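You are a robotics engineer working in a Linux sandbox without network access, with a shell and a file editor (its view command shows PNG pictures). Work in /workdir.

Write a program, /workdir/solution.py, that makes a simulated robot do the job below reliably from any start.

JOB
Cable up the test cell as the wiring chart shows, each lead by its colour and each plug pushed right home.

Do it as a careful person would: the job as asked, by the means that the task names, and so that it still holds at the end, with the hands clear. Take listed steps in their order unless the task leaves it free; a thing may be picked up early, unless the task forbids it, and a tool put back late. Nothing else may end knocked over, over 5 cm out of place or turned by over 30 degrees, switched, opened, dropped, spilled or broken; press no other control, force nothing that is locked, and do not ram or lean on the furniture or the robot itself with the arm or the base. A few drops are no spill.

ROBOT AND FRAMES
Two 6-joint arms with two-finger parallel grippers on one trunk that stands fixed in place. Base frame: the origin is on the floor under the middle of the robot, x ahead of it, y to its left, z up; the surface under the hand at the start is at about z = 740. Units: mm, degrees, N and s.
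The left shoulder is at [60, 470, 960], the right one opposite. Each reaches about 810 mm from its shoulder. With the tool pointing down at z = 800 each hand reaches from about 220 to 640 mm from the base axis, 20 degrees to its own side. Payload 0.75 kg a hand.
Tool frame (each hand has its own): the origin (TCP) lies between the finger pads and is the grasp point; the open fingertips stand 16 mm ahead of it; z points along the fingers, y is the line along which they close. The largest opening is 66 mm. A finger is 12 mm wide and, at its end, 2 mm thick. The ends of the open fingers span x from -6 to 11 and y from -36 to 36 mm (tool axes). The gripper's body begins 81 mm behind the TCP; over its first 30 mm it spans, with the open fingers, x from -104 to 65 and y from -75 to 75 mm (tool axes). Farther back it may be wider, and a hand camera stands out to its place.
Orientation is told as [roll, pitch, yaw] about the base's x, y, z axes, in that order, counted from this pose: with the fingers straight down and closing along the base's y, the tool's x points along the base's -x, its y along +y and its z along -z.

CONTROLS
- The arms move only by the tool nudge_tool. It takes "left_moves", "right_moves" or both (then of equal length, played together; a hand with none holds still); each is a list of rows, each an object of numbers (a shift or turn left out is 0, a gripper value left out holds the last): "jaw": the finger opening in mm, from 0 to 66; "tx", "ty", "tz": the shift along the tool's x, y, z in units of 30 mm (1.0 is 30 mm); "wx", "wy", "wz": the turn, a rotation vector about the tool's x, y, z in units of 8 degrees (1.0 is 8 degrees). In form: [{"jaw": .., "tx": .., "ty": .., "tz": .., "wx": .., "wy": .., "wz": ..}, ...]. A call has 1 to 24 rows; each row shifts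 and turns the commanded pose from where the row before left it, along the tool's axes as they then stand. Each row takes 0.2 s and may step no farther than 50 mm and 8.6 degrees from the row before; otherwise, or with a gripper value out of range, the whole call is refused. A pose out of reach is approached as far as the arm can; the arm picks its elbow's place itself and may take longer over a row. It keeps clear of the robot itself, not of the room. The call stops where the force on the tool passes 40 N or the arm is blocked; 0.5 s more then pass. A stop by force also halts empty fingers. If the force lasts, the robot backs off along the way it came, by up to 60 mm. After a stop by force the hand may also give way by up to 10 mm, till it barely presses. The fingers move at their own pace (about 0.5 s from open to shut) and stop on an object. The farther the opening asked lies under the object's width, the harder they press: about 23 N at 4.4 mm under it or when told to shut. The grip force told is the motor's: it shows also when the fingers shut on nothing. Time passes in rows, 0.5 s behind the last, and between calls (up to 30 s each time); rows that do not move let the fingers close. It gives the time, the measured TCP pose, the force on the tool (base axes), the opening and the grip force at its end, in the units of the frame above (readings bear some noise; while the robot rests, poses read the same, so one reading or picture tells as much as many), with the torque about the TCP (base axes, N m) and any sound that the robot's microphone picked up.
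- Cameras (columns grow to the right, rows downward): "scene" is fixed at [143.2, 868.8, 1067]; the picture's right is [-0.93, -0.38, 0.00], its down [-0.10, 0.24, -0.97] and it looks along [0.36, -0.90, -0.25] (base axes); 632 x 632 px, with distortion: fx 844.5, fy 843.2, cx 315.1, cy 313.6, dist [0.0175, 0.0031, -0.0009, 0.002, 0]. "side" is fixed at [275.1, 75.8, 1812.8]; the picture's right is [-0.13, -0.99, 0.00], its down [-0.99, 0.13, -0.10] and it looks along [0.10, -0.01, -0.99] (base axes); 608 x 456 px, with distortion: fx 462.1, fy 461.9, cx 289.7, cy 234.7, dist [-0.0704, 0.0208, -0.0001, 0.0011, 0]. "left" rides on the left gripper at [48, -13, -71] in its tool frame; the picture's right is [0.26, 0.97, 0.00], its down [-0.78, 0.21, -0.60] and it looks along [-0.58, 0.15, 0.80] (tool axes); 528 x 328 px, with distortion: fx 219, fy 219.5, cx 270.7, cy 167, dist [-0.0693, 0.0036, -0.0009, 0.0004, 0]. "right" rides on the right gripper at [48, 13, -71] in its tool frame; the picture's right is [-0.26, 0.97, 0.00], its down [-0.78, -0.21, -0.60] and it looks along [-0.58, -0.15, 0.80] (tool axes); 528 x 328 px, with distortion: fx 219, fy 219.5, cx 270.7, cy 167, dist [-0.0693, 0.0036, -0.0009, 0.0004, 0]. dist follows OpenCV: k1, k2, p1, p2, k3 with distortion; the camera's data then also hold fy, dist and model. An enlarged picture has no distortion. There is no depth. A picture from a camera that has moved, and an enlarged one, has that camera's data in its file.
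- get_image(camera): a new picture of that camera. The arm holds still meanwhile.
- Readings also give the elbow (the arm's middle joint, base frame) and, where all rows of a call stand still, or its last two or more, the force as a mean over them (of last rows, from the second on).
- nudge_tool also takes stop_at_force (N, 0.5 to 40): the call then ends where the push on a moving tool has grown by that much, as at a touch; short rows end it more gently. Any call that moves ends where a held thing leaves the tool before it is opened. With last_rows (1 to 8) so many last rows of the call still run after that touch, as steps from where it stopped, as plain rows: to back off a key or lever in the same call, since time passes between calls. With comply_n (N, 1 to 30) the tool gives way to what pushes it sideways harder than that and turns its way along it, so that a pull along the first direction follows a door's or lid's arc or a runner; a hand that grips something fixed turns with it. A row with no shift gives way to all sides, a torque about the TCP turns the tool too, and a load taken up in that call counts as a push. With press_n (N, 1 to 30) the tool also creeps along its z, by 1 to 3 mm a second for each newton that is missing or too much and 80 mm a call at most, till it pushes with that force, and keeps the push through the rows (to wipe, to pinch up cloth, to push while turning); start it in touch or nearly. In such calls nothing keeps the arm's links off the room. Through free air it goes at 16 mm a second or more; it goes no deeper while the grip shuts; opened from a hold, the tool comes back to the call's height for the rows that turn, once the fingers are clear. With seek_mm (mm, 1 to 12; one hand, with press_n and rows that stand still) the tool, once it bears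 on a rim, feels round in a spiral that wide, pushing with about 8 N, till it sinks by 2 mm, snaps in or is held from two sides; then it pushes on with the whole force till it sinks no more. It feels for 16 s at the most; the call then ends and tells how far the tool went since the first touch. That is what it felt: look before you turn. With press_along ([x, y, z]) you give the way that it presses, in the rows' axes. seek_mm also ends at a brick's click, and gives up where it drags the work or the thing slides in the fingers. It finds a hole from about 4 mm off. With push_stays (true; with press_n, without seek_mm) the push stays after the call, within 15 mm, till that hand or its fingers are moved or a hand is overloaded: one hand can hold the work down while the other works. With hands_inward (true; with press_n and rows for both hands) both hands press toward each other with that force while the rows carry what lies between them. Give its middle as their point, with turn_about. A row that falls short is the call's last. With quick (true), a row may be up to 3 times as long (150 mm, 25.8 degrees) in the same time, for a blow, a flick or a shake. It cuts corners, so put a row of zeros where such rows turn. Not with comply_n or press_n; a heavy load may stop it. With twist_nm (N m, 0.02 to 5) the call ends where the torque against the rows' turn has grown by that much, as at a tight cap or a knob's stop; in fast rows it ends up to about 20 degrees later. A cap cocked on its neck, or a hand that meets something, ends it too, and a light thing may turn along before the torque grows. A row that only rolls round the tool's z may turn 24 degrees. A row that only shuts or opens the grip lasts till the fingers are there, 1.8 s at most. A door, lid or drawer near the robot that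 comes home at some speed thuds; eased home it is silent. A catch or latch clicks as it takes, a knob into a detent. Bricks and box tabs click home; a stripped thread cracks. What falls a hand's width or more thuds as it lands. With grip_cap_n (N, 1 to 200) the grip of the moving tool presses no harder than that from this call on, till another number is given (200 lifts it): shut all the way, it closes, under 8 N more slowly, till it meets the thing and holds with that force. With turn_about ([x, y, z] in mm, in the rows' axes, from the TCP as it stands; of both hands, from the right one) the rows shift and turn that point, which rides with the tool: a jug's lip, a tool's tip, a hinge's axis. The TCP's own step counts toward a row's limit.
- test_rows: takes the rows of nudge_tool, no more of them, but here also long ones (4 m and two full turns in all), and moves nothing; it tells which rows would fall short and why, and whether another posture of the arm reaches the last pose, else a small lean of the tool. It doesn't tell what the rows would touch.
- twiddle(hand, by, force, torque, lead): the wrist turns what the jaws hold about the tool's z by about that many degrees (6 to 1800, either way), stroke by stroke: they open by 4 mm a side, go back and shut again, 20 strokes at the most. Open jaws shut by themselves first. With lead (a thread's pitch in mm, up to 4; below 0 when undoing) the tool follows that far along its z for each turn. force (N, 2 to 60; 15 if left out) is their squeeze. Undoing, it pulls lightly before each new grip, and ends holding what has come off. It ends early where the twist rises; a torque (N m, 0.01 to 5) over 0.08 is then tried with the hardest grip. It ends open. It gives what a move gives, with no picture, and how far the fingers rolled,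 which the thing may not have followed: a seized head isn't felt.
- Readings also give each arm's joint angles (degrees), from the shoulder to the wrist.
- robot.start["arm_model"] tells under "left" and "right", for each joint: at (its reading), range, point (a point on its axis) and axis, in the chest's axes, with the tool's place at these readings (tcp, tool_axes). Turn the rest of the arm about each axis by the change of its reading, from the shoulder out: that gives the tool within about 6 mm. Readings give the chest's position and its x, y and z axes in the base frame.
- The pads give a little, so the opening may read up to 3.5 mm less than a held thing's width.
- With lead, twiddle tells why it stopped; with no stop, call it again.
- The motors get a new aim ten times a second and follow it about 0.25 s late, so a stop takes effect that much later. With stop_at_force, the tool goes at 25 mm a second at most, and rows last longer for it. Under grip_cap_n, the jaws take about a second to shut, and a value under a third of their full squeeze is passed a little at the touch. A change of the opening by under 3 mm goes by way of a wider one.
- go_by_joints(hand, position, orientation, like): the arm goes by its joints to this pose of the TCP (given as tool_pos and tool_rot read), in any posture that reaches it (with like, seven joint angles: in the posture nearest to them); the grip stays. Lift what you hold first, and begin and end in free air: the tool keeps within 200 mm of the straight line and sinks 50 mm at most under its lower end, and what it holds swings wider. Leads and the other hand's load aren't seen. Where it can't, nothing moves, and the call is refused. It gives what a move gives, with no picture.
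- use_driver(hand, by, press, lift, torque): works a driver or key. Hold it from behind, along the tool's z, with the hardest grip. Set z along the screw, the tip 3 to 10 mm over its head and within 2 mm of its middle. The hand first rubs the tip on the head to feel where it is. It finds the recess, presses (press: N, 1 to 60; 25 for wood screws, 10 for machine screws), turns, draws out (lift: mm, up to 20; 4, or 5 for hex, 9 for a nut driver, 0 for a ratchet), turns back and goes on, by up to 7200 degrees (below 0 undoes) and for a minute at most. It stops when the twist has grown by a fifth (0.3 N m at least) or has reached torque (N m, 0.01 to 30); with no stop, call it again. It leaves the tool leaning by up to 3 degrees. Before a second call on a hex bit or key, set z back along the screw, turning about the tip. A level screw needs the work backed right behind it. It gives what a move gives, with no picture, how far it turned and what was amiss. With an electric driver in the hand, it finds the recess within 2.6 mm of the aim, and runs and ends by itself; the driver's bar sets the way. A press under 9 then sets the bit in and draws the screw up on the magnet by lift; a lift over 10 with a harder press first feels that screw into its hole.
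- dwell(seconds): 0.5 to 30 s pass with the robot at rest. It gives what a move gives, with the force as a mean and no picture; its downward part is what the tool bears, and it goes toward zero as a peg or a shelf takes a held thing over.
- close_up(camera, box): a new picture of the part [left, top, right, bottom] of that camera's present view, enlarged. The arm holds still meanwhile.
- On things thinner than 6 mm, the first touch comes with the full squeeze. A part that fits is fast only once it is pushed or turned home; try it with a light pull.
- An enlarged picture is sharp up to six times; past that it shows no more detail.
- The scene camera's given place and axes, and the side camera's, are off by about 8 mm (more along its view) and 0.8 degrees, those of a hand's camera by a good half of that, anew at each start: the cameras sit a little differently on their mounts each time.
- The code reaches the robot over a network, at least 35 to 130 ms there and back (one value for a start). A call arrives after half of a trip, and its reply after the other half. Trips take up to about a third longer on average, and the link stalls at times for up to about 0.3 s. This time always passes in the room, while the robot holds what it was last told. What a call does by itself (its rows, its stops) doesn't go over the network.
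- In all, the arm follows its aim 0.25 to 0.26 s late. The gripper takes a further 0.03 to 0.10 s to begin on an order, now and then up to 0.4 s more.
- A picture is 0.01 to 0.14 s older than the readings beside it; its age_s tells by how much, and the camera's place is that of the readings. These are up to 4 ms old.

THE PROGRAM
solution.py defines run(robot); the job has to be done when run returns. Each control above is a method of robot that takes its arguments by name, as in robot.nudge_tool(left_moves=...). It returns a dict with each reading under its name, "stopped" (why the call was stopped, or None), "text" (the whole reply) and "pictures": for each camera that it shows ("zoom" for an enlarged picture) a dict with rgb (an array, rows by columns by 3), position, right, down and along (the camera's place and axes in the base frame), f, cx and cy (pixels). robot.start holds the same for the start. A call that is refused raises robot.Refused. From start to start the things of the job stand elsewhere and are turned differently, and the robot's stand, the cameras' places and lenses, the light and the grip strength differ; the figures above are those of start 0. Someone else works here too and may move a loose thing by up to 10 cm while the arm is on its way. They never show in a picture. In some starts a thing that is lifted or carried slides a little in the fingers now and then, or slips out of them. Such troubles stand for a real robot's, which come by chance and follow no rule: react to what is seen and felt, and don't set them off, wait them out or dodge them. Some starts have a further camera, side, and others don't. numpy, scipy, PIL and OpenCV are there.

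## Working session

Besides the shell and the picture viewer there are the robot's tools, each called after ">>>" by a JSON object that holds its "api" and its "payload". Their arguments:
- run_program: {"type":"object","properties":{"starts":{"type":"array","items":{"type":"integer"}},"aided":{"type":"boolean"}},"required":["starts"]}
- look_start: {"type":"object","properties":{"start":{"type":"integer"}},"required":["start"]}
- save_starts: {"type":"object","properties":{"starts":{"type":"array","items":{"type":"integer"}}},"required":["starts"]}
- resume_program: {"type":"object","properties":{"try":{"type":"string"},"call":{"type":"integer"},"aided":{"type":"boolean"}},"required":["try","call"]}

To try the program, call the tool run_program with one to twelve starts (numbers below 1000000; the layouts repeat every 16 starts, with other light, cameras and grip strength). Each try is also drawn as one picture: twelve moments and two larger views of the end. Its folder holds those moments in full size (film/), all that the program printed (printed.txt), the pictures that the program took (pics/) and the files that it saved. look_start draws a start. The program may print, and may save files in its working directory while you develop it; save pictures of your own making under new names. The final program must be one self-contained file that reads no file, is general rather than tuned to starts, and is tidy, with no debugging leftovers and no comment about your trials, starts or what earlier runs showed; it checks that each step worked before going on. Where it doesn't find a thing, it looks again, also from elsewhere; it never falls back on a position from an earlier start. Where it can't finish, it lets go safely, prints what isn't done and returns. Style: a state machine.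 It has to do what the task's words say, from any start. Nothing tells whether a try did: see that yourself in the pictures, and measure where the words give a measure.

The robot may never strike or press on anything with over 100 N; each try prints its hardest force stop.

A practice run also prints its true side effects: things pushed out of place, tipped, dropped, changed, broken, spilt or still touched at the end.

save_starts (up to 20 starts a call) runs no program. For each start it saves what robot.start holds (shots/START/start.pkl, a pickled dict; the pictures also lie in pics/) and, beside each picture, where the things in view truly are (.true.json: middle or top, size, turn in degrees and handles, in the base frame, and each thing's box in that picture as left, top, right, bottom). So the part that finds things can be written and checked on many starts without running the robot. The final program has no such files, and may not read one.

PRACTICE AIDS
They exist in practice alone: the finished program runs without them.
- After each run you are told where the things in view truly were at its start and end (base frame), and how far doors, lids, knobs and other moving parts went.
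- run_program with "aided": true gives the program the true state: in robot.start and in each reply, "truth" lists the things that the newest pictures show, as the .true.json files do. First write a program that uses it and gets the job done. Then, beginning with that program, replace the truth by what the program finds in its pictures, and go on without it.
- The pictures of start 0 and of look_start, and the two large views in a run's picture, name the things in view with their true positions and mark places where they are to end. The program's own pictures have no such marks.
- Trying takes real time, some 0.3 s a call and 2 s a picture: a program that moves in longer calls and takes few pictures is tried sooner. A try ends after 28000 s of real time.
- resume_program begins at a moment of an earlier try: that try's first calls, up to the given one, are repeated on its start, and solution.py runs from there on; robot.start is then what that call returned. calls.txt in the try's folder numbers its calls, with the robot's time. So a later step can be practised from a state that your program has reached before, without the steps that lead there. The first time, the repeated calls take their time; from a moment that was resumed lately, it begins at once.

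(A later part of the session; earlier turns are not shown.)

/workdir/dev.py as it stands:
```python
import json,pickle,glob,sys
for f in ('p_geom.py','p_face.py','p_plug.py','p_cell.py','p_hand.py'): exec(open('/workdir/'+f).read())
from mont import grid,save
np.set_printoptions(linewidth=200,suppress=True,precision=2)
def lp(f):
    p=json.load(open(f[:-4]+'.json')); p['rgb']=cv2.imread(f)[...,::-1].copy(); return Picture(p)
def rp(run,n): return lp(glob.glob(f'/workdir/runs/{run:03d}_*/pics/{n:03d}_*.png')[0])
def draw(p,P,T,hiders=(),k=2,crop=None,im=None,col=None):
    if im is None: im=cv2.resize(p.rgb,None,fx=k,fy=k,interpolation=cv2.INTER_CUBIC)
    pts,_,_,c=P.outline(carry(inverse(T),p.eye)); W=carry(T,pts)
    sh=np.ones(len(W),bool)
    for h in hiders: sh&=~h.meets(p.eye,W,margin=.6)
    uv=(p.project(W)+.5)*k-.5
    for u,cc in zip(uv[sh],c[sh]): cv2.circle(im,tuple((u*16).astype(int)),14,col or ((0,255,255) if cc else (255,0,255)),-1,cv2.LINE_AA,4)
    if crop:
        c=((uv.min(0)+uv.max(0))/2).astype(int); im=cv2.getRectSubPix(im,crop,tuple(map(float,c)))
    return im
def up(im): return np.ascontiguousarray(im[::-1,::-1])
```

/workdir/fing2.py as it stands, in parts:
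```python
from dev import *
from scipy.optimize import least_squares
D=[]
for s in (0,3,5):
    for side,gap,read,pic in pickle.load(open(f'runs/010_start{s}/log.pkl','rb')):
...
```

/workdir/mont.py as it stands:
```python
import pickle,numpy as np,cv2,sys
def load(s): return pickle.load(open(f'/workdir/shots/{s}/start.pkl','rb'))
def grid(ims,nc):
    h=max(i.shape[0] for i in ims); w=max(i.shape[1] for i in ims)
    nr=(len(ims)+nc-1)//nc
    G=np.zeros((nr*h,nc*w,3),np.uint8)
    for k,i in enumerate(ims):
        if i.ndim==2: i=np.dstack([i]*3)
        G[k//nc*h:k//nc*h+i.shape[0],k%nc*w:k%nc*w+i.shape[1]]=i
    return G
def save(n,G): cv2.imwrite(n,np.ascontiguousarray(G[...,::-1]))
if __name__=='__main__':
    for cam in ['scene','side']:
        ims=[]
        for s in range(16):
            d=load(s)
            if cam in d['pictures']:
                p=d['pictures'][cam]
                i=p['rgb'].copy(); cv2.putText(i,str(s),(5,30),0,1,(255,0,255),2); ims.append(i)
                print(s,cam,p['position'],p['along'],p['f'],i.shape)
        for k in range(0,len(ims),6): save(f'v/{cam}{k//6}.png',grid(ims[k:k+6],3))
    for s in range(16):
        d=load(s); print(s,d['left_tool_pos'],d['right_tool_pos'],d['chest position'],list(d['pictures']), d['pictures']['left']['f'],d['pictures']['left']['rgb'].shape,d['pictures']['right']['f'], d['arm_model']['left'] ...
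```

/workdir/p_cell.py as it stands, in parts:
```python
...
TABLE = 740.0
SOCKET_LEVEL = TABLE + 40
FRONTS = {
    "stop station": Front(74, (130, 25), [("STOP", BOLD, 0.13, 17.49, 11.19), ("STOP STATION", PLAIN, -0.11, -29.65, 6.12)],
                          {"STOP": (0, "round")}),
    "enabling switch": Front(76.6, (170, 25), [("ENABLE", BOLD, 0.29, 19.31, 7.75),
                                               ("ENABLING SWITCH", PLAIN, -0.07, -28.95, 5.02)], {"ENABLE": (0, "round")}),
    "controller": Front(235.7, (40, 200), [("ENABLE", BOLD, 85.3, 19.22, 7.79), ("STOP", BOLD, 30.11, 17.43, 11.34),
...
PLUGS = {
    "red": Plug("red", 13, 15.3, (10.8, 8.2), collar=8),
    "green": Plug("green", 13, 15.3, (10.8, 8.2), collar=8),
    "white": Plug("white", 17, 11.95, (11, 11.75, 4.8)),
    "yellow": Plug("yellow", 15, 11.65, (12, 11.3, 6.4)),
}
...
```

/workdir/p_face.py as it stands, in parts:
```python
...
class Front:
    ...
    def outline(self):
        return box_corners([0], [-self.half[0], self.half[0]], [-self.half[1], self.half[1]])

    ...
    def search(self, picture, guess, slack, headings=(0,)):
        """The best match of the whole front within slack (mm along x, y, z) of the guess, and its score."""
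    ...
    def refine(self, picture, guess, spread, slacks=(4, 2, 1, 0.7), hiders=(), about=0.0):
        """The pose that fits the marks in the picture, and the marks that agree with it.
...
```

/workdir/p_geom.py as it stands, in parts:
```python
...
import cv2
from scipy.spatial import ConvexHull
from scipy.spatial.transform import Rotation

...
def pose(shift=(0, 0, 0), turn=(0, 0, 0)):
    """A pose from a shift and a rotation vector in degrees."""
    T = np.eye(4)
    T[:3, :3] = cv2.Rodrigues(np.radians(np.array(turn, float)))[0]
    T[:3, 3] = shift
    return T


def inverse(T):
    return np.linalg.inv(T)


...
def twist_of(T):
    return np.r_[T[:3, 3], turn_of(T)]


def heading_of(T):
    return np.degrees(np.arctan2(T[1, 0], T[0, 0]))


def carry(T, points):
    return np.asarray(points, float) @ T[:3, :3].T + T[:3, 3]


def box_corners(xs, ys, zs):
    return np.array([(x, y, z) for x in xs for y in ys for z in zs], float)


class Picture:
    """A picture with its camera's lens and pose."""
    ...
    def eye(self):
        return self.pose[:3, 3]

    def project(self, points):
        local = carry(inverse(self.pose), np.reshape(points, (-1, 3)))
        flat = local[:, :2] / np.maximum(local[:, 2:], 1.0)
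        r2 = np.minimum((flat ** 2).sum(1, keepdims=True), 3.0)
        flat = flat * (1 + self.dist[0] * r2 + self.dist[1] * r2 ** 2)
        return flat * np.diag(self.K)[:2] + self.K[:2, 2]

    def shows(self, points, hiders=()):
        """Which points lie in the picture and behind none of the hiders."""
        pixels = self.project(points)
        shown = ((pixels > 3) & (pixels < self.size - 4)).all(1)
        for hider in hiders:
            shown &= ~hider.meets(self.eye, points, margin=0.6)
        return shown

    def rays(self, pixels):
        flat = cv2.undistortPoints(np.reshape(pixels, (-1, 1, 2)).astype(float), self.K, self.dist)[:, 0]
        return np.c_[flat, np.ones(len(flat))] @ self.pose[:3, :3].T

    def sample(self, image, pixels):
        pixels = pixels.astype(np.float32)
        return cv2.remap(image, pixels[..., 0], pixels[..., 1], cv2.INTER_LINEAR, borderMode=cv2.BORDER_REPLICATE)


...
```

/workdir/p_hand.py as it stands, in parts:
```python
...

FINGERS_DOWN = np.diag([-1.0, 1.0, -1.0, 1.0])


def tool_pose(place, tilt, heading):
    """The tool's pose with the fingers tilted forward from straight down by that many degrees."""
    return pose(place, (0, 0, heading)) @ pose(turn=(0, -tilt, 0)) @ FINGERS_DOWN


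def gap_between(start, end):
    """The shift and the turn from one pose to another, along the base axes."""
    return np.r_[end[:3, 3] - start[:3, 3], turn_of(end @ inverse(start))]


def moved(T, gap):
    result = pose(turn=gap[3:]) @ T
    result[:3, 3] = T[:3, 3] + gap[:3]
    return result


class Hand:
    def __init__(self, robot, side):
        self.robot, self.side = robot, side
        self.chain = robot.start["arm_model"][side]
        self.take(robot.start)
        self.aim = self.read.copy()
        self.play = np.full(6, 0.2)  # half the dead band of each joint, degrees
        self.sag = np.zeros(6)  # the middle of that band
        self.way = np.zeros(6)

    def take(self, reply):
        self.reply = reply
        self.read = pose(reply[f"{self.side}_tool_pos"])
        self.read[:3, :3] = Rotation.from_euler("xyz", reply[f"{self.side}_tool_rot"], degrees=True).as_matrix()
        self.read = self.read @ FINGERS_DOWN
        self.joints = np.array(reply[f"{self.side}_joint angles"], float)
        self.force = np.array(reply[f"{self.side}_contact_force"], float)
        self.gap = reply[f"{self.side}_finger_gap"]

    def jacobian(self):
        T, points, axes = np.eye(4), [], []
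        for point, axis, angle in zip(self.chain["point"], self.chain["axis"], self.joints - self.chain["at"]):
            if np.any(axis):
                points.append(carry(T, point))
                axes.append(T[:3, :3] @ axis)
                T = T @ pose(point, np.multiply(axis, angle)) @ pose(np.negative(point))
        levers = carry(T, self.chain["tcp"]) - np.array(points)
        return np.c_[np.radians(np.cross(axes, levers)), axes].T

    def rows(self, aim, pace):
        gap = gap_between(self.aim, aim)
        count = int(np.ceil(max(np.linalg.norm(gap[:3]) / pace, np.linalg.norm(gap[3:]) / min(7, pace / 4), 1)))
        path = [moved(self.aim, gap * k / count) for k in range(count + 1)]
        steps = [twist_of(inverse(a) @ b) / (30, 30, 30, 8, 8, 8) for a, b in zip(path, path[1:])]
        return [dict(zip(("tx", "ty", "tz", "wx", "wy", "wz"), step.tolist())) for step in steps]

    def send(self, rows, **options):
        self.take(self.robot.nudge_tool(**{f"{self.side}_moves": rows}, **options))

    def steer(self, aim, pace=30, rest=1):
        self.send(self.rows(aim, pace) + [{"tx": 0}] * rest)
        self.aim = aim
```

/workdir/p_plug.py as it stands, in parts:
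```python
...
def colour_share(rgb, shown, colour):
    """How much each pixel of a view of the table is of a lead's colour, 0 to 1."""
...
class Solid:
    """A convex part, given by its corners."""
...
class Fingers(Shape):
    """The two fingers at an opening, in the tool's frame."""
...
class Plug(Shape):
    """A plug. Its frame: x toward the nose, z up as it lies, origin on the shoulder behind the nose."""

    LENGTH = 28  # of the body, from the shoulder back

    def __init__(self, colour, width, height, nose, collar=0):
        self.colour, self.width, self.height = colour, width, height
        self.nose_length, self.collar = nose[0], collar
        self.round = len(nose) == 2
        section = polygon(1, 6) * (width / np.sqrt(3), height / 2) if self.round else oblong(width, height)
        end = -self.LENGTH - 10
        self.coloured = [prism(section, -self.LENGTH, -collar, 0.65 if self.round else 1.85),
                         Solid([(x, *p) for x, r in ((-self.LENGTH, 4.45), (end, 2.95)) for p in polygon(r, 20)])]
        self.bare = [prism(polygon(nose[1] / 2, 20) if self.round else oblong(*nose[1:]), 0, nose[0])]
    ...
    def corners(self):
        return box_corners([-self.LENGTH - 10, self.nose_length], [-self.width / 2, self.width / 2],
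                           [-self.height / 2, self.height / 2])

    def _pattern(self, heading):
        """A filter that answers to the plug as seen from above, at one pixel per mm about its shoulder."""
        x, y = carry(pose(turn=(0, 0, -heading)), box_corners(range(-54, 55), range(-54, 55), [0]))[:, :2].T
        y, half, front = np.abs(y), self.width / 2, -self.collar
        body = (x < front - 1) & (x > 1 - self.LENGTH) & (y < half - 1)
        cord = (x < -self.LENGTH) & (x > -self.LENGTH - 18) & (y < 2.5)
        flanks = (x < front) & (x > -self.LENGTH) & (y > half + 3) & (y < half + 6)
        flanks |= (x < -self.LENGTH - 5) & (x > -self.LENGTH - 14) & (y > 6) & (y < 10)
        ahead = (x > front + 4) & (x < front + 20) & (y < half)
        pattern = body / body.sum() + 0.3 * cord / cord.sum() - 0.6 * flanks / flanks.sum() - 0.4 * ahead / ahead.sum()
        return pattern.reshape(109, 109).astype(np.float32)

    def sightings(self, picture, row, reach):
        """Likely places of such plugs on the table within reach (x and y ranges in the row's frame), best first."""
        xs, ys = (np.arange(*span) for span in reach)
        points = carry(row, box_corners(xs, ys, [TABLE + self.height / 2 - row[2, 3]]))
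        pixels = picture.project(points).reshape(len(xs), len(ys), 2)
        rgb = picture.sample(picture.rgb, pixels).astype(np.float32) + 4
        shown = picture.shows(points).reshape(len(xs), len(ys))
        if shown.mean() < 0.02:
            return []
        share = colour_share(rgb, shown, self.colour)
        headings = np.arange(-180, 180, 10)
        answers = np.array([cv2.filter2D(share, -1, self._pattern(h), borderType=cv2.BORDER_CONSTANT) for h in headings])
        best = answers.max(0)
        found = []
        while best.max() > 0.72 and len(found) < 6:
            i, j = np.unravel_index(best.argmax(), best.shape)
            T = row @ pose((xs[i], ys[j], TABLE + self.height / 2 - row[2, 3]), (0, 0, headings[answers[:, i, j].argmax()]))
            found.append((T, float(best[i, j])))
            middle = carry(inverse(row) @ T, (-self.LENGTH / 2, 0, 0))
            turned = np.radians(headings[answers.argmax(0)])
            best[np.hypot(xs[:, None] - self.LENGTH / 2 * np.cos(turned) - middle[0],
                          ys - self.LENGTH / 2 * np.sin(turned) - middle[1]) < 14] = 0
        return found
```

View /workdir/v/m.png

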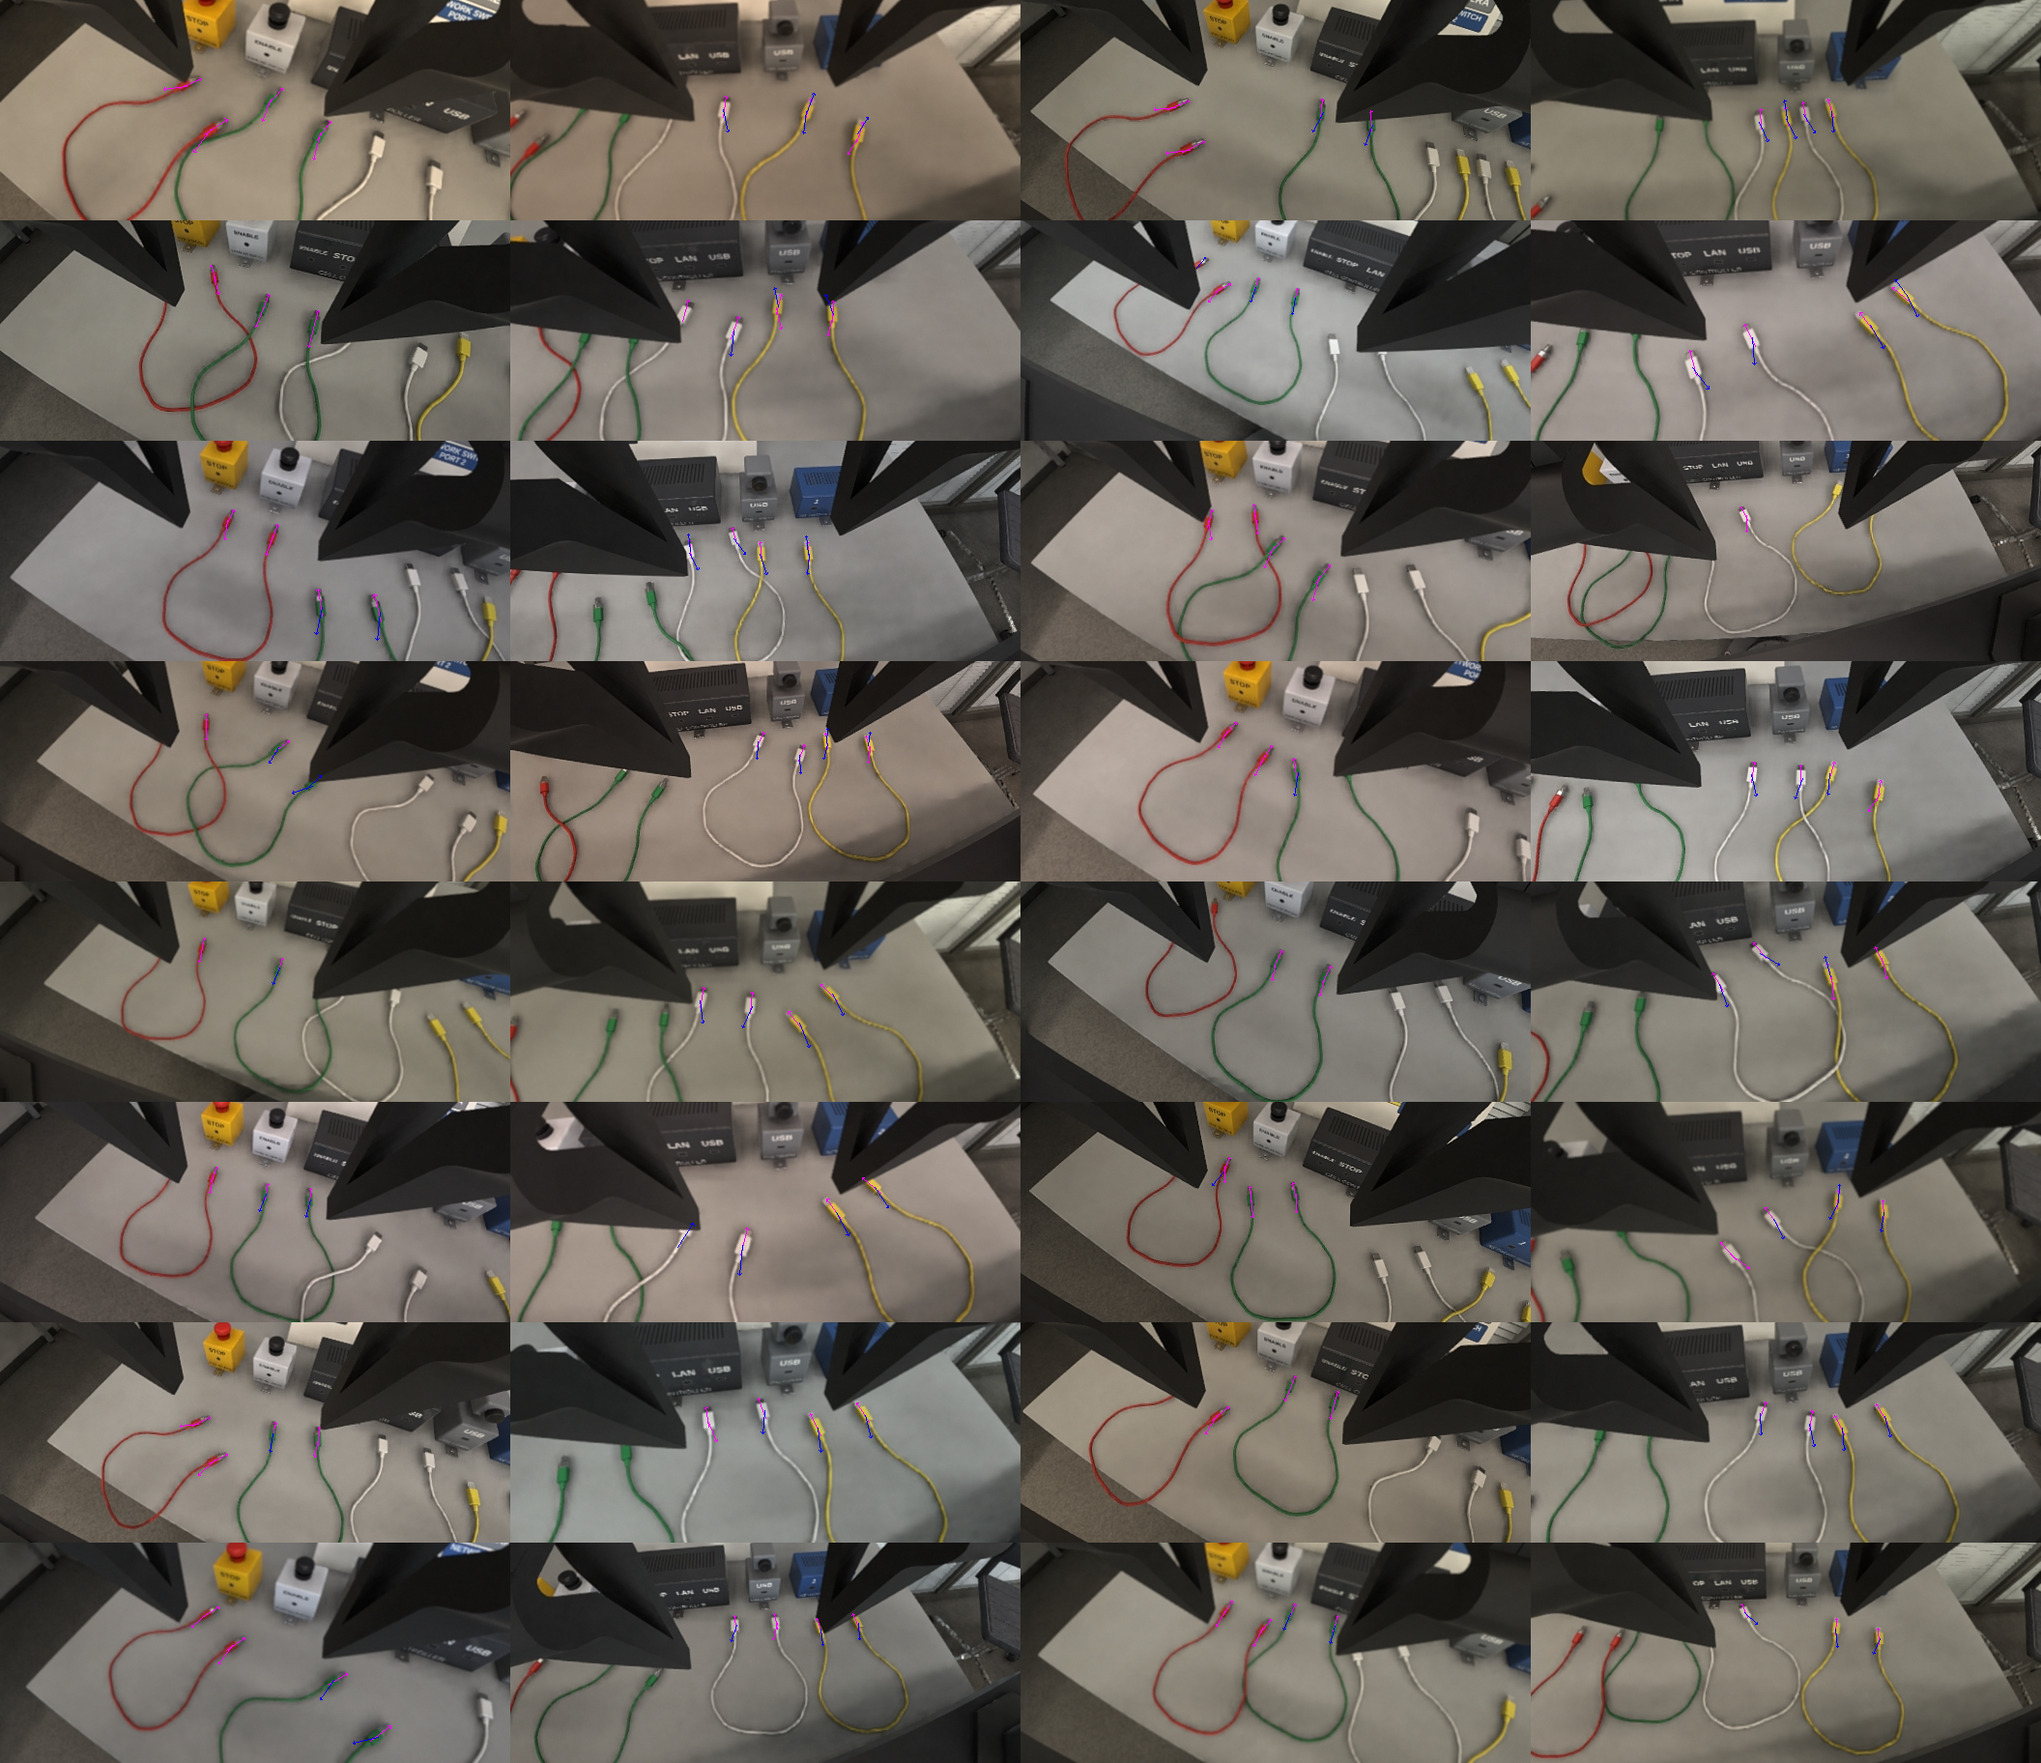

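```bash
cd /workdir && python - <<'E'
s=open('p_plug.py').read()
a=s.index('    def _pattern(')
s=s[:a]+'''    def _pattern(self, heading):
        """A filter that answers to the plug as seen from above, at one pixel per mm about its grip."""
        cells = box_corners(range(-38, 39), range(-38, 39), [0])
        x, y = carry(pose((self.GRIP, 0, 0), (0, 0, -heading)), cells)[:, :2].T
        y, half, front = np.abs(y), self.width / 2, -self.collar
        body = (x < front - 1) & (x > 1 - self.LENGTH) & (y < half - 1)
        cord = (x < -self.LENGTH) & (x > -self.LENGTH - 18) & (y < 2.5)
        flanks = (x < front) & (x > -self.LENGTH) & (y > half + 3) & (y < half + 6)
        flanks |= (x < -self.LENGTH - 5) & (x > -self.LENGTH - 14) & (y > 6) & (y < 10)
        ahead = (x > front + 4) & (x < front + 20) & (y < half)
        pattern = body / body.sum() + 0.3 * cord / cord.sum() - 0.6 * flanks / flanks.sum() - 0.4 * ahead / ahead.sum()
        return pattern.reshape(77, 77).astype(np.float32)

    def sightings(self, picture, frame, xs, ys):
        """Likely poses of such plugs on the table, over these ranges of x and y in a level frame: (pose, score)."""
        xs, ys = np.arange(*xs), np.arange(*ys)
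        level = TABLE + self.height / 2 - frame[2, 3]
        points = carry(frame, np.stack(np.meshgrid(xs, ys, [level], indexing="ij"), -1).reshape(-1, 3))
        shown = picture.shows(points).reshape(len(xs), len(ys))
        if shown.mean() < 0.02:
            return []
        rgb = picture.sample(picture.rgb, picture.project(points).reshape(len(xs), len(ys), 2))
        share = colour_share(rgb.astype(np.float32) + 4, shown, self.colour)
        headings = np.arange(-180, 180, 10)
        answers = np.array([cv2.filter2D(share, -1, self._pattern(h), borderType=cv2.BORDER_CONSTANT) for h in headings])
        best = answers.max(0)
        found = []
        while best.max() > 0.75 and len(found) < 5:
            i, j = np.unravel_index(best.argmax(), best.shape)
            grip = frame @ pose((xs[i], ys[j], level), (0, 0, headings[answers[:, i, j].argmax()]))
            found.append((grip @ pose((-self.GRIP, 0, 0)), float(best[i, j])))
            best[np.hypot(xs[:, None] - xs[i], ys - ys[j]) < 20] = 0
        return found
'''
s=s.replace('''    LENGTH = 28  # of the body, from the shoulder back
''','''    LENGTH = 28  # of the body, from the shoulder back
    GRIP = -18  # where the fingers take it
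''')
open('p_plug.py','w').write(s)
s=open('p_hand.py').read()
s=s[:s.index('class Hand:')]+'''class Hand:
    """One arm with its gripper and camera.

    read: the tool's pose as the motors tell it. aim: the pose last commanded. tool: where the tool is taken to be.
    """

    def __init__(self, robot, side):
        self.robot, self.side = robot, side
        self.out = 1 if side == "left" else -1
        self.chain = robot.start["arm_model"][side]
        self.take(robot.start)
        self.aim = self.read.copy()
        self.skew = np.eye(4)  # from the read pose to the true one
        self.camera = Picture(robot.start["pictures"][side])
        self.mount = inverse(self.read) @ self.camera.pose
        self.mount_error = np.eye(4)
        self.play = np.array([0.08, 0.6, 0.33, 0.12, 0.15, 0.15])  # half the dead band of each joint, degrees
        self.sag = np.zeros(6)  # the middle of that band
        self.way = np.zeros(6)  # the way each joint last turned

    def take(self, reply):
        self.reply = reply
        self.read = pose(reply[f"{self.side}_tool_pos"])
        self.read[:3, :3] = Rotation.from_euler("xyz", reply[f"{self.side}_tool_rot"], degrees=True).as_matrix()
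        self.read = self.read @ FINGERS_DOWN
        self.joints = np.array(reply[f"{self.side}_joint angles"], float)
        self.force = np.array(reply[f"{self.side}_contact_force"], float)
        self.gap = reply[f"{self.side}_finger_gap"]

    @property
    def tool(self):
        return self.read @ self.skew

    @property
    def hiders(self):
        return Fingers(self.gap).at(self.tool)

    def jacobian(self):
        T, points, axes = np.eye(4), [], []
        for point, axis, angle in zip(self.chain["point"], self.chain["axis"], self.joints - self.chain["at"]):
            if np.any(axis):
                points.append(carry(T, point))
                axes.append(T[:3, :3] @ axis)
                T = T @ pose(point, np.multiply(axis, angle)) @ pose(np.negative(point))
        levers = carry(T, self.chain["tcp"]) - np.array(points)
        return np.c_[np.radians(np.cross(axes, levers)), axes].T

    def in_joints(self, start, end):
        """The turns of the joints that lead from one pose to another near it."""
        return np.linalg.lstsq(self.jacobian(), gap_between(start, end), rcond=2e-3)[0]

    def rows(self, aim, pace):
        """Rows that lead straight to a new aim, by pace mm a row at most."""
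        gap = gap_between(self.aim, aim)
        count = int(np.ceil(max(np.linalg.norm(gap[:3]) / pace, np.linalg.norm(gap[3:]) / min(7, pace / 3), 1)))
        path = [moved(self.aim, gap * k / count) for k in range(count + 1)]
        steps = [twist_of(inverse(a) @ b) / (30, 30, 30, 8, 8, 8) for a, b in zip(path, path[1:])]
        return [dict(zip(("tx", "ty", "tz", "wx", "wy", "wz"), step.tolist())) for step in steps]

    def send(self, rows, **options):
        self.take(self.robot.nudge_tool(**{f"{self.side}_moves": rows}, **options))
        return not self.reply["stopped"]

    def steer(self, aim, pace, jaw=None, **options):
        """Command a new aim. False if the move was stopped."""
        rows = self.rows(aim, pace) + [STILL]
        if jaw is not None:
            rows[0] = dict(rows[0], jaw=jaw)
        for first in range(0, len(rows), 24):
            if not self.send(rows[first:first + 24], **options):
                self.aim = self.read.copy()
                return False
        self.aim = aim
        return True

    def step(self, target, pace=30, jaw=None, **options):
        """One move to the target, with each joint led by as much as its friction holds it back."""
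        before, goal = self.read, target @ inverse(self.skew)
        need = self.in_joints(before, goal)
        wanted = np.where(np.abs(need) > 0.03, np.sign(need), 0)
        lead = np.where(wanted != 0, self.sag + wanted * self.play, self.in_joints(before, self.aim))
        if not self.steer(moved(goal, self.jacobian() @ lead), pace, jaw, **options):
            return False
        went = self.in_joints(before, self.read)
        way = np.where(np.abs(went) > 0.07, np.sign(went), 0)
        surprise = (self.in_joints(self.read, self.aim) - self.sag - way * self.play) * (way != 0)
        if np.abs(went).max() < 4:
            widening = 0.3 * way * surprise * (way == -self.way)
            self.play = np.clip(self.play + widening, 0.03, 1.3)
            surprise -= way * widening
        self.sag += 0.8 * surprise + 0.1 * wanted * ((way == 0) & (np.abs(need) > 0.08))
        self.way = np.where(way != 0, way, self.way)
        return True

    def go(self, target, within=6.0, pace=30, jaw=None):
        """Move till the tool is within so many mm of the target. False if it was stopped or stays far off."""
        for _ in range(5):
            if not self.step(target, pace, jaw):
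                return False
            miss = gap_between(self.tool, target)
            if np.linalg.norm(miss[:3]) < within and np.linalg.norm(miss[3:]) < within + 0.5:
                return True
            pace, jaw = min(pace, 4), None
        return np.linalg.norm(miss[:3]) < within + 5

    def set_jaw(self, jaw):
        self.send([{"jaw": jaw}, STILL, STILL])

    def look(self, points=None, margin=8.0):
        """An enlarged picture round the points with a margin in mm, or the whole view, placed by the tool's pose."""
        box = np.r_[0, 0, self.camera.size]
        if points is not None:
            self.camera.pose = self.tool @ self.mount_error @ self.mount
            pixels = self.camera.project(points)
            room = margin * self.camera.f / np.linalg.norm(np.mean(points, 0) - self.camera.eye)
            low = np.clip(pixels.min(0) - room, 0, self.camera.size - 40)
            box = np.r_[low, np.clip(pixels.max(0) + room, low + 40, self.camera.size)]
        self.take(self.robot.close_up(camera=self.side, box=[int(edge) for edge in box]))
        picture = Picture(self.reply["pictures"]["zoom"])
        picture.pose = self.tool @ self.mount_error @ inverse(self.read) @ picture.pose
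        return picture

    def find_fingertips(self):
        """Learn how the camera truly sits on the gripper from where it sees the fingertips."""
        picture = self.look(carry(self.tool, box_corners([-8, 10], [-self.gap / 2, self.gap / 2], [0, 16])), 14)
        seen, share = Fingers(self.gap).refine(picture, self.tool, (6, 6, 6, 0.2, 0.2, 0.2), (12, 10, 7, 5, 3, 2, 1, 0.6))
        if share > 0.8:
            self.mount_error = inverse(seen) @ self.tool @ self.mount_error
        return share > 0.8

    def calibrate(self, sightings):
        """Fit the skew to sightings of upright fronts, (name, read pose, pose from the tool); gives their poses."""
        names = sorted({name for name, _, _ in sightings})

        def places(x):
            return {name: pose((*p[:2], SOCKET_LEVEL), (0, 0, p[2])) for name, p in zip(names, x[6:].reshape(-1, 3))}

        def errors(x):
            skew, known = pose(x[:3], x[3:6]), places(x)
            misses = [twist_of(inverse(known[name]) @ read @ skew @ seen) / (2, 2, 2, 0.7, 1.5, 1.2)
                      for name, read, seen in sightings]
            return np.concatenate([x[:6] / (6, 6, 6, 4, 4, 4), *misses])

        latest = {name: read @ self.skew @ seen for name, read, seen in sightings}
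        start = np.concatenate([twist_of(self.skew), *((*latest[n][:2, 3], heading_of(latest[n])) for n in names)])
        x = least_squares(errors, start, loss="soft_l1").x
        self.skew = pose(x[:3], x[3:6])
        return places(x)
'''
s=s.replace('''FINGERS_DOWN = np.diag([-1.0, 1.0, -1.0, 1.0])
''','''FINGERS_DOWN = np.diag([-1.0, 1.0, -1.0, 1.0])
STILL = {"tx": 0.0}
''')
open('p_hand.py','w').write(s)
s=open('p_geom.py').read()
s=s.replace("from scipy.spatial import ConvexHull\n","from scipy.optimize import least_squares\nfrom scipy.spatial import ConvexHull\n")
open('p_geom.py','w').write(s)
E
cat > probe.py <<'E'

import pickle
np.set_printoptions(linewidth=200,suppress=True,precision=2)
LOG=[]
def note(tag,**k):
    LOG.append((tag,k)); pickle.dump(LOG,open('log.pkl','wb'))
def st(H,tag):
    print(f"{H.reply['time']:.1f}",tag,'tool',H.tool[:3,3],'lag',gap_between(H.read,H.aim),'F',H.force,'gap',H.gap,H.reply['stopped'],[l for l in H.reply['text'].split('\n') if not l.startswith(('left_','right_','chest','time'))])

def survey(H,names):
    H.go(tool_pose((330,H.out*200,900),0,0),jaw=66)
    print('tips',H.find_fingertips(),twist_of(H.mount_error))
    sights=[];known={}
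    H.go(tool_pose((330,H.out*50,890),48,0))
    guess=pose((540,0,SOCKET_LEVEL))
    pic=H.look(carry(guess,box_corners([-60,60],[-150,150],[-40,40])),10)
    F=FRONTS['controller']
    T,q=F.search(pic,guess,(90,130,35),(-20,-10,0,10,20))
    def sight(name,T,slacks=(6,4,2,1,.7)):
        F=FRONTS[name]
        pic=H.look(carry(T,F.outline()),12)
        T,marks=F.refine(pic,T,(15,15,15,6,6,10),slacks,H.hiders)
        print(' sight',name,twist_of(T),len(marks),len(F.marks))
        if len(marks)>.5*len(F.marks):
            sights.append((name,H.read,inverse(H.tool)@T)); known.update(H.calibrate(sights)); print('  skew',twist_of(H.skew))
    print('search',q,twist_of(T)); sight('controller',T)
    row=known['controller']
    H.go(row@tool_pose((-190,H.out*230,110),48,0))
    pic=H.look(carry(row,box_corners([0],[H.out*130,H.out*450],[-45,45])),10)
    found={}
    for n in names:
        T,q=FRONTS[n].search(pic,row@pose((0,H.out*300,0)),(25,160,25),(-5,0,5)); print('search',n,q,twist_of(inverse(row)@T)); found[n]=inverse(H.tool)@T
    for n in names: sight(n,H.tool@found[n])
    for n in names[::-1]+['controller']:
        H.go(known[n]@tool_pose((-110,0 if n!='controller' else H.out*30,50),30,0))
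        F=FRONTS[n]
        sight(n,known[n],(8,5,3,2,1,.7))
    print({n:twist_of(inverse(known['controller'])@T) for n,T in known.items()},twist_of(known['controller']))
    return known

TILT=15
def level(T,z): return pose((*T[:2,3],z),(0,0,heading_of(T)))
def grasp_pose(P,T):
    G=level(T@pose((P.GRIP,0,0)),T[2,3]-P.height/2)
    return G@tool_pose((0,0,0),TILT,0)@pose((-3.5,0,-16))@pose()

def pick(H,known,colour,side):
    P=PLUGS[colour]; row=known['controller']
    H.go(H.tool@pose((0,0,-60)))
    y={'green':130,'red':280,'white':-60,'yellow':-260}[colour]
    H.go(row@tool_pose((-110,y,190),0,0),jaw=66)
    pic=H.look(); S=P.sightings(pic,row,(-330,-10),(-480,480))
    print([(twist_of(T),q) for T,q in S])
    S=[T for T,q in S[:2]]; T=max(S,key=lambda T:side*T[1,3])
    for up,slacks,jaw in((70,(8,6,4,3,2,1,.6),45),(22,(4,3,2,1,.6),P.width+18),(2.5,(3,2,1,.6),None)):
        G=pose((0,0,up))@grasp_pose(P,T)
        H.go(G,6 if up>50 else 1.5,30 if up>50 else 8,jaw=jaw); st(H,f'hover{up}')
        pic=H.look(carry(T,P.corners()),12)
        if up>50:
            S=P.sightings(pic,level(T,TABLE),(-70,50),(-50,50)); T=S[0][0]
        T,q=P.refine(pic,level(T,T[2,3]),(6,6,6,2,1.5,8),slacks,H.hiders)
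        print(' plug',twist_of(T),q,'miss',gap_between(H.tool,pose((0,0,up))@grasp_pose(P,T)))
        note('table',pic=pic.__dict__,T=T,colour=colour,tool=H.tool,gap=H.gap)
    held=inverse(H.tool)@T
    H.set_jaw(0); st(H,'shut')
    return P,held
def see_held(H,P,held,pic=None):
    if pic is None: pic=H.look(carry(H.tool@held,P.corners()),8)
    T,q=P.refine(pic,H.tool@held,(3,.7,3,2,5,2),(3,2,1,.6),H.hiders)
    note('held',pic=pic.__dict__,T=T,colour=P.colour,tool=H.tool,gap=H.gap)
    new=inverse(H.tool)@T
    print(' held',twist_of(inverse(NOMINAL)@new),'change',twist_of(inverse(held)@new),round(q,2))
    return new
NOMINAL=inverse(pose((-18,0,-4))@tool_pose((0,0,0),TILT,0)@pose((-3.5,0,-16)))
def approach(H,known,P,held,name,sock):
    print(' held0',twist_of(inverse(NOMINAL)@held))
    t=twist_of(inverse(NOMINAL)@held); held=NOMINAL@pose((t[0],0,t[2]),(0,t[4],0))
    held=see_held(H,P,held)
    H.go(pose((0,0,65))@H.tool,pace=15); st(H,'lifted')
    held=see_held(H,P,held)
    F=FRONTS[name]; y=F.sockets[sock][0]; W=known[name]
    def at(d): return W@pose((-d-P.nose_length,y,0))@inverse(held)
    H.go(pose((0,0,25))@at(70),pace=20)
    for d in (50,25,12,6,3):
        if d==50: H.go(at(d),2,8)
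        else: H.step(at(d),3)
        st(H,f'd{d}'); print(' by reading',twist_of(inverse(W@pose((0,y,0)))@H.tool@held@pose((P.nose_length,0,0))))
        pic=H.look(carry(W,box_corners([0],[y-35,y+35],[-35,30])),6) if d>20 else H.look(np.r_[carry(W,box_corners([0],[y-10,y+10],[-8,28])),carry(H.tool@held,P.corners())],4)
        hid=H.hiders+[Solid(carry(H.tool@held,c.corners)) for c in P.coloured+P.bare+[P.cord]]
        W2,marks=F.refine(pic,W,(3,3,3,.7,.7,.7),(4,2,1,.7) if d==50 else (2,1,.7),hid,y)
        note('front',pic=pic.__dict__,T=W2,name=name,tool=H.tool,gap=H.gap,marks=marks,held=held)
        print(' front',twist_of(inverse(W@pose((0,y,0)))@W2@pose((0,y,0))),marks); W=W2
        if d<20: held=see_held(H,P,held,pic)
        print(' nose',twist_of(inverse(W@pose((0,y,0)))@H.tool@held@pose((P.nose_length,0,0))))
    return W@pose((0,y,0)),held
def spy(robot,X,m=30,cam='scene'):
    p=Picture(robot.start['pictures'][cam]);uv=p.project(X)[0]
    robot.close_up(camera=cam,box=[int(v) for v in np.r_[np.maximum(uv-m*1.8,0),uv+m*1.8]])
def run(robot):
    H=Hand(robot,'left'); R=Hand(robot,'right')
    R.go(tool_pose((330,-330,1000),0,0))
    known=survey(H,['enabling switch','stop station'])
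    P,held=pick(H,known,'green',1)
    S,held=approach(H,known,P,held,'enabling switch','ENABLE')
    spy(robot,S[:3,3])
    for k in range(8):
        H.steer(moved(H.aim,np.r_[3*S[:3,0],0,0,0]),1.5); st(H,'push')
        print(' nose',twist_of(inverse(S)@H.tool@held@pose((P.nose_length,0,0))))
        if k%2: spy(robot,S[:3,3]); see_held(H,P,held)
    H.set_jaw(30); st(H,'open'); H.go(pose((0,0,60))@H.tool@pose((0,0,-10)),pace=10); spy(robot,S[:3,3])
E
cat > mk.sh <<'E'
cat p_geom.py p_face.py p_plug.py p_cell.py p_hand.py "$@" > solution.py
E
sh mk.sh probe.py
```

```text
(no output)
```

>>> {"api": "run_program", "payload": {"starts": [0]}}

```text
start 0: the program crashed; ended at 4 s after 3 calls; force stops 0; side effects: none; picture: runs/011_start0/film.png
truly, at the start (base frame, mm): red lead middle [357.0, 366.0, 743.0]; red plug middle [487.0, 315.0, 747.0], turned -130.0 degrees; red plug middle [429.0, 246.0, 747.0], turned -130.0 degrees; green lead middle [361.0, 183.0, 743.0]; green plug middle [500.0, 170.0, 747.0], turned -114.0 degrees; green plug middle [464.0, 88.0, 747.0], turned -114.0 degrees; white lead middle [326.0, -5.0, 743.0]; white plug middle [466.0, 1.0, 746.0], turned -106.0 degrees; white plug middle [441.0, -85.0, 746.0], turned -106.0 degrees; yellow lead middle [278.0, -182.0, 743.0]; yellow plug middle [410.0, -228.0, 746.0], turned -128.0 degrees; yellow plug middle [355.0, -299.0, 746.0], turned -128.0 degrees
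truly, at the end (base frame, mm): red lead middle [357.0, 366.0, 743.0]; red plug middle [487.0, 315.0, 747.0], turned -130.0 degrees; red plug middle [429.0, 246.0, 747.0], turned -130.0 degrees; green lead middle [361.0, 183.0, 743.0]; green plug middle [500.0, 170.0, 747.0], turned -114.0 degrees; green plug middle [464.0, 88.0, 747.0], turned -114.0 degrees; white lead middle [326.0, -5.0, 743.0]; white plug middle [466.0, 1.0, 746.0], turned -106.0 degrees; white plug middle [441.0, -85.0, 746.0], turned -106.0 degrees; yellow lead middle [278.0, -182.0, 743.0]; yellow plug middle [410.0, -228.0, 746.0], turned -128.0 degrees; yellow plug middle [355.0, -299.0, 746.0], turned -128.0 degrees
Traceback (most recent call last):
  File "solution.py", line 826, in run
    known=survey(H,['enabling switch','stop station'])
  File "solution.py", line 736, in survey
    print('tips',H.find_fingertips(),twist_of(H.mount_error))
                 ~~~~~~~~~~~~~~~~~^^
  File "solution.py", line 701, in find_fingertips
    picture = self.look(carry(self.tool, box_corners([-8, 10], [-self.gap / 2, self.gap / 2], [0, 16])), 14)
  File "solution.py", line 694, in look
    self.take(self.robot.close_up(camera=self.side, box=[int(edge) for edge in box]))
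    ~~~~~~~~~^^^^^^^^^^^^^^^^^^^^^^^^^^^^^^^^^^^^^^^^^^^^^^^^^^^^^^^^^^^^^^^^^^^^^^^^
  File "solution.py", line 599, in take
    self.read = pose(reply[f"{self.side}_tool_pos"])
                     ~~~~~^^^^^^^^^^^^^^^^^^^^^^^^^
KeyError: 'left_tool_pos'
```

```bash
cd /workdir && cat runs/010_start0/pics/004_zoom.json; echo; cat runs/010_start0/calls.txt | head -8; cat > z1.py <<'E'
from dev import *
R0=np.diag([-1.,1.,-1.])
def toolpose(r,s):
    T=pose(r[s+'_tool_pos']);T[:3,:3]=Rotation.from_euler('xyz',r[s+'_tool_rot'],degrees=True).as_matrix()@R0;return T
for s in (0,3):
    d=pickle.load(open(f'shots/{s}/start.pkl','rb'))
    for k,(side,gap,read,pic) in enumerate(pickle.load(open(f'runs/010_start{s}/log.pkl','rb'))):
        c=Picture(d['pictures'][side]);c.pose=inverse(toolpose(d,side))@c.pose
        p=Picture(pic); p.pose=inverse(read)@p.pose
        print(s,side,twist_of(inverse(c.pose)@p.pose),p.K[:2].ravel(), c.project(p.eye+1000*p.rays([[0,0],[527,327],[263.5,163.5]])).ravel())
E
python z1.py
```

```text
{"position": [317.2, 106.7, 886.5], "right": [-0.2332, 0.966, 0.1122], "down": [0.9542, 0.2051, 0.2179], "along": [0.1875, 0.1578, -0.9695], "f": 428.7, "cx": 265.7, "cy": 178.2, "age_s": 0.021}
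1 2.4 s nudge_tool
2 3.8 s nudge_tool
3 3.9 s close_up
4 4.0 s close_up
5 5.7 s nudge_tool
6 5.8 s close_up
7 5.9 s close_up
8 7.5 s nudge_tool
0 left [ 0.11 -0.5   0.19 -0.01  0.1   0.02] [179.6   0.  272.5   0.  179.6 166.3] [ -2.04  -0.23 530.06 331.04 260.13 163.52]
0 left [ 0.11 -0.5   0.19 -0.02  0.09  0.02] [428.7   0.  265.7   0.  428.7 178.2] [140.59  79.19 400.17 240.73 269.95 159.44]
0 left [ 0.25 -0.61  0.11 -0.02  0.03 -0.01] [179.6   0.  272.5   0.  179.6 166.3] [ -2.82  -0.36 529.76 330.73 259.9  163.52]
0 left [ 0.25 -0.61  0.11 -0.02  0.03 -0.01] [428.7   0.  265.7   0.  428.7 178.2] [140.27  79.19 399.97 240.59 269.75 159.41]
0 left [ 0.2  -0.53  0.14  0.02  0.07  0.01] [179.6   0.  272.5   0.  179.6 166.3] [ -2.46  -0.49 529.88 330.79 260.06 163.39]
0 left [ 0.2  -0.53  0.14  0.02  0.07  0.01] [428.7   0.  265.7   0.  428.7 178.2] [140.48  79.03 400.1  240.54 269.91 159.29]
0 right [-0.08  0.05  0.17 -0.03 -0.02  0.01] [179.6   0.  272.5   0.  179.6 166.3] [ -3.28  -0.52 529.31 330.87 259.64 163.68]
0 right [ 0.02  0.03  0.15 -0.03 -0.02  0.01] [428.7   0.  265.7   0.  428.7 178.2] [140.03  79.26 399.64 240.77 269.51 159.58]
0 right [-0.14 -0.31 -0.21 -0.07  0.02 -0.  ] [179.6   0.  272.5   0.  179.6 166.3] [ -2.84  -0.17 529.76 331.08 259.77 163.77]
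0 right [-0.14 -0.31 -0.21 -0.07  0.02 -0.  ] [428.7   0.  265.7   0.  428.7 178.2] [140.15  79.4  399.89 240.89 269.62 159.67]
0 right [-0.2  -0.14 -0.19  0.01  0.02 -0.  ] [179.6   0.  272.5   0.  179.6 166.3] [ -3.22  -0.6  529.57 330.71 259.76 163.49]
0 right [-0.18 -0.05 -0.18  0.01  0.02 -0.  ] [428.7   0.  265.7   0.  428.7 178.2] [140.08  79.12 399.83 240.6  269.62 159.41]
3 left [ 0.1  -0.37 -0.4   0.   -0.04 -0.05] [179.6   0.  272.5   0.  179.6 166.3] [ -3.91  -0.65 529.42 330.42 259.59 163.5 ]
3 left [ 0.01 -0.39 -0.42  0.   -0.04 -0.05] [428.7   0.  265.7   0.  428.7 178.2] [139.75  79.15 399.68 240.46 269.42 159.38]
3 left [-0.09 -0.52 -0.44 -0.04  0.01  0.  ] [179.6   0.  272.5   0.  179.6 166.3] [ -3.07  -0.47 529.69 330.95 259.76 163.61]
3 left [-0.09 -0.52 -0.44 -0.04  0.01  0.  ] [428.7   0.  265.7   0.  428.7 178.2] [140.08  79.21 399.86 240.76 269.6  159.52]
3 left [-0.04 -0.38 -0.32  0.04  0.01  0.01] [179.6   0.  272.5   0.  179.6 166.3] [ -3.36  -0.93 529.47 330.63 259.77 163.34]
3 left [-0.04 -0.38 -0.32  0.04  0.01  0.01] [428.7   0.  265.7   0.  428.7 178.2] [140.06  78.89 399.8  240.48 269.62 159.24]
3 right [ 0.03 -0.38  0.13  0.07  0.03 -0.03] [179.6   0.  272.5   0.  179.6 166.3] [ -3.29  -0.77 529.57 330.29 259.85 163.23]
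3 right [ 0.03 -0.38  0.13  0.07  0.03 -0.03] [428.7   0.  265.7   0.  428.7 178.2] [140.15  78.91 399.9  240.25 269.71 159.13]
3 right [-0.18 -0.66  0.13  0.07  0.02 -0.07] [179.6   0.  272.5   0.  179.6 166.3] [ -3.51  -0.65 529.61 330.07 259.78 163.18]
3 right [-0.18 -0.66  0.13  0.07  0.02 -0.07] [428.7   0.  265.7   0.  428.7 178.2] [140.    78.94 399.86 240.1  269.62 159.07]
3 right [-0.19 -0.64  0.21  0.07  0.03  0.  ] [179.6   0.  272.5   0.  179.6 166.3] [ -3.25  -0.94 529.43 330.38 259.8  163.17]
3 right [-0.19 -0.64  0.21  0.07  0.03  0.  ] [428.7   0.  265.7   0.  428.7 178.2] [140.14  78.79 399.78 240.25 269.65 159.07]
```

```bash
cd /workdir && python - <<'E'
s=open('p_hand.py').read()
s=s.replace('''        self.mount = inverse(self.read) @ self.camera.pose
        self.mount_error = np.eye(4)
''','''        self.mount = inverse(self.read) @ self.camera.pose
''')
s=s.replace('''        box = np.r_[0, 0, self.camera.size]
        if points is not None:
            self.camera.pose = self.tool @ self.mount_error @ self.mount
''','''        self.camera.pose = self.tool @ self.mount
        box = np.r_[0, 0, self.camera.size]
        if points is not None:
''')
s=s.replace('''        self.take(self.robot.close_up(camera=self.side, box=[int(edge) for edge in box]))
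        picture = Picture(self.reply["pictures"]["zoom"])
        picture.pose = self.tool @ self.mount_error @ inverse(self.read) @ picture.pose
''','''        picture = Picture(self.robot.close_up(camera=self.side, box=[int(edge) for edge in box])["pictures"]["zoom"])
        picture.pose = self.camera.pose
''')
s=s.replace("self.mount_error = inverse(seen) @ self.tool @ self.mount_error","self.mount = inverse(seen) @ picture.pose")
open('p_hand.py','w').write(s)
E
sed -i 's/twist_of(H.mount_error)/H.mount[:3,3]/' probe.py; sh mk.sh probe.py
```

```text
(no output)
```

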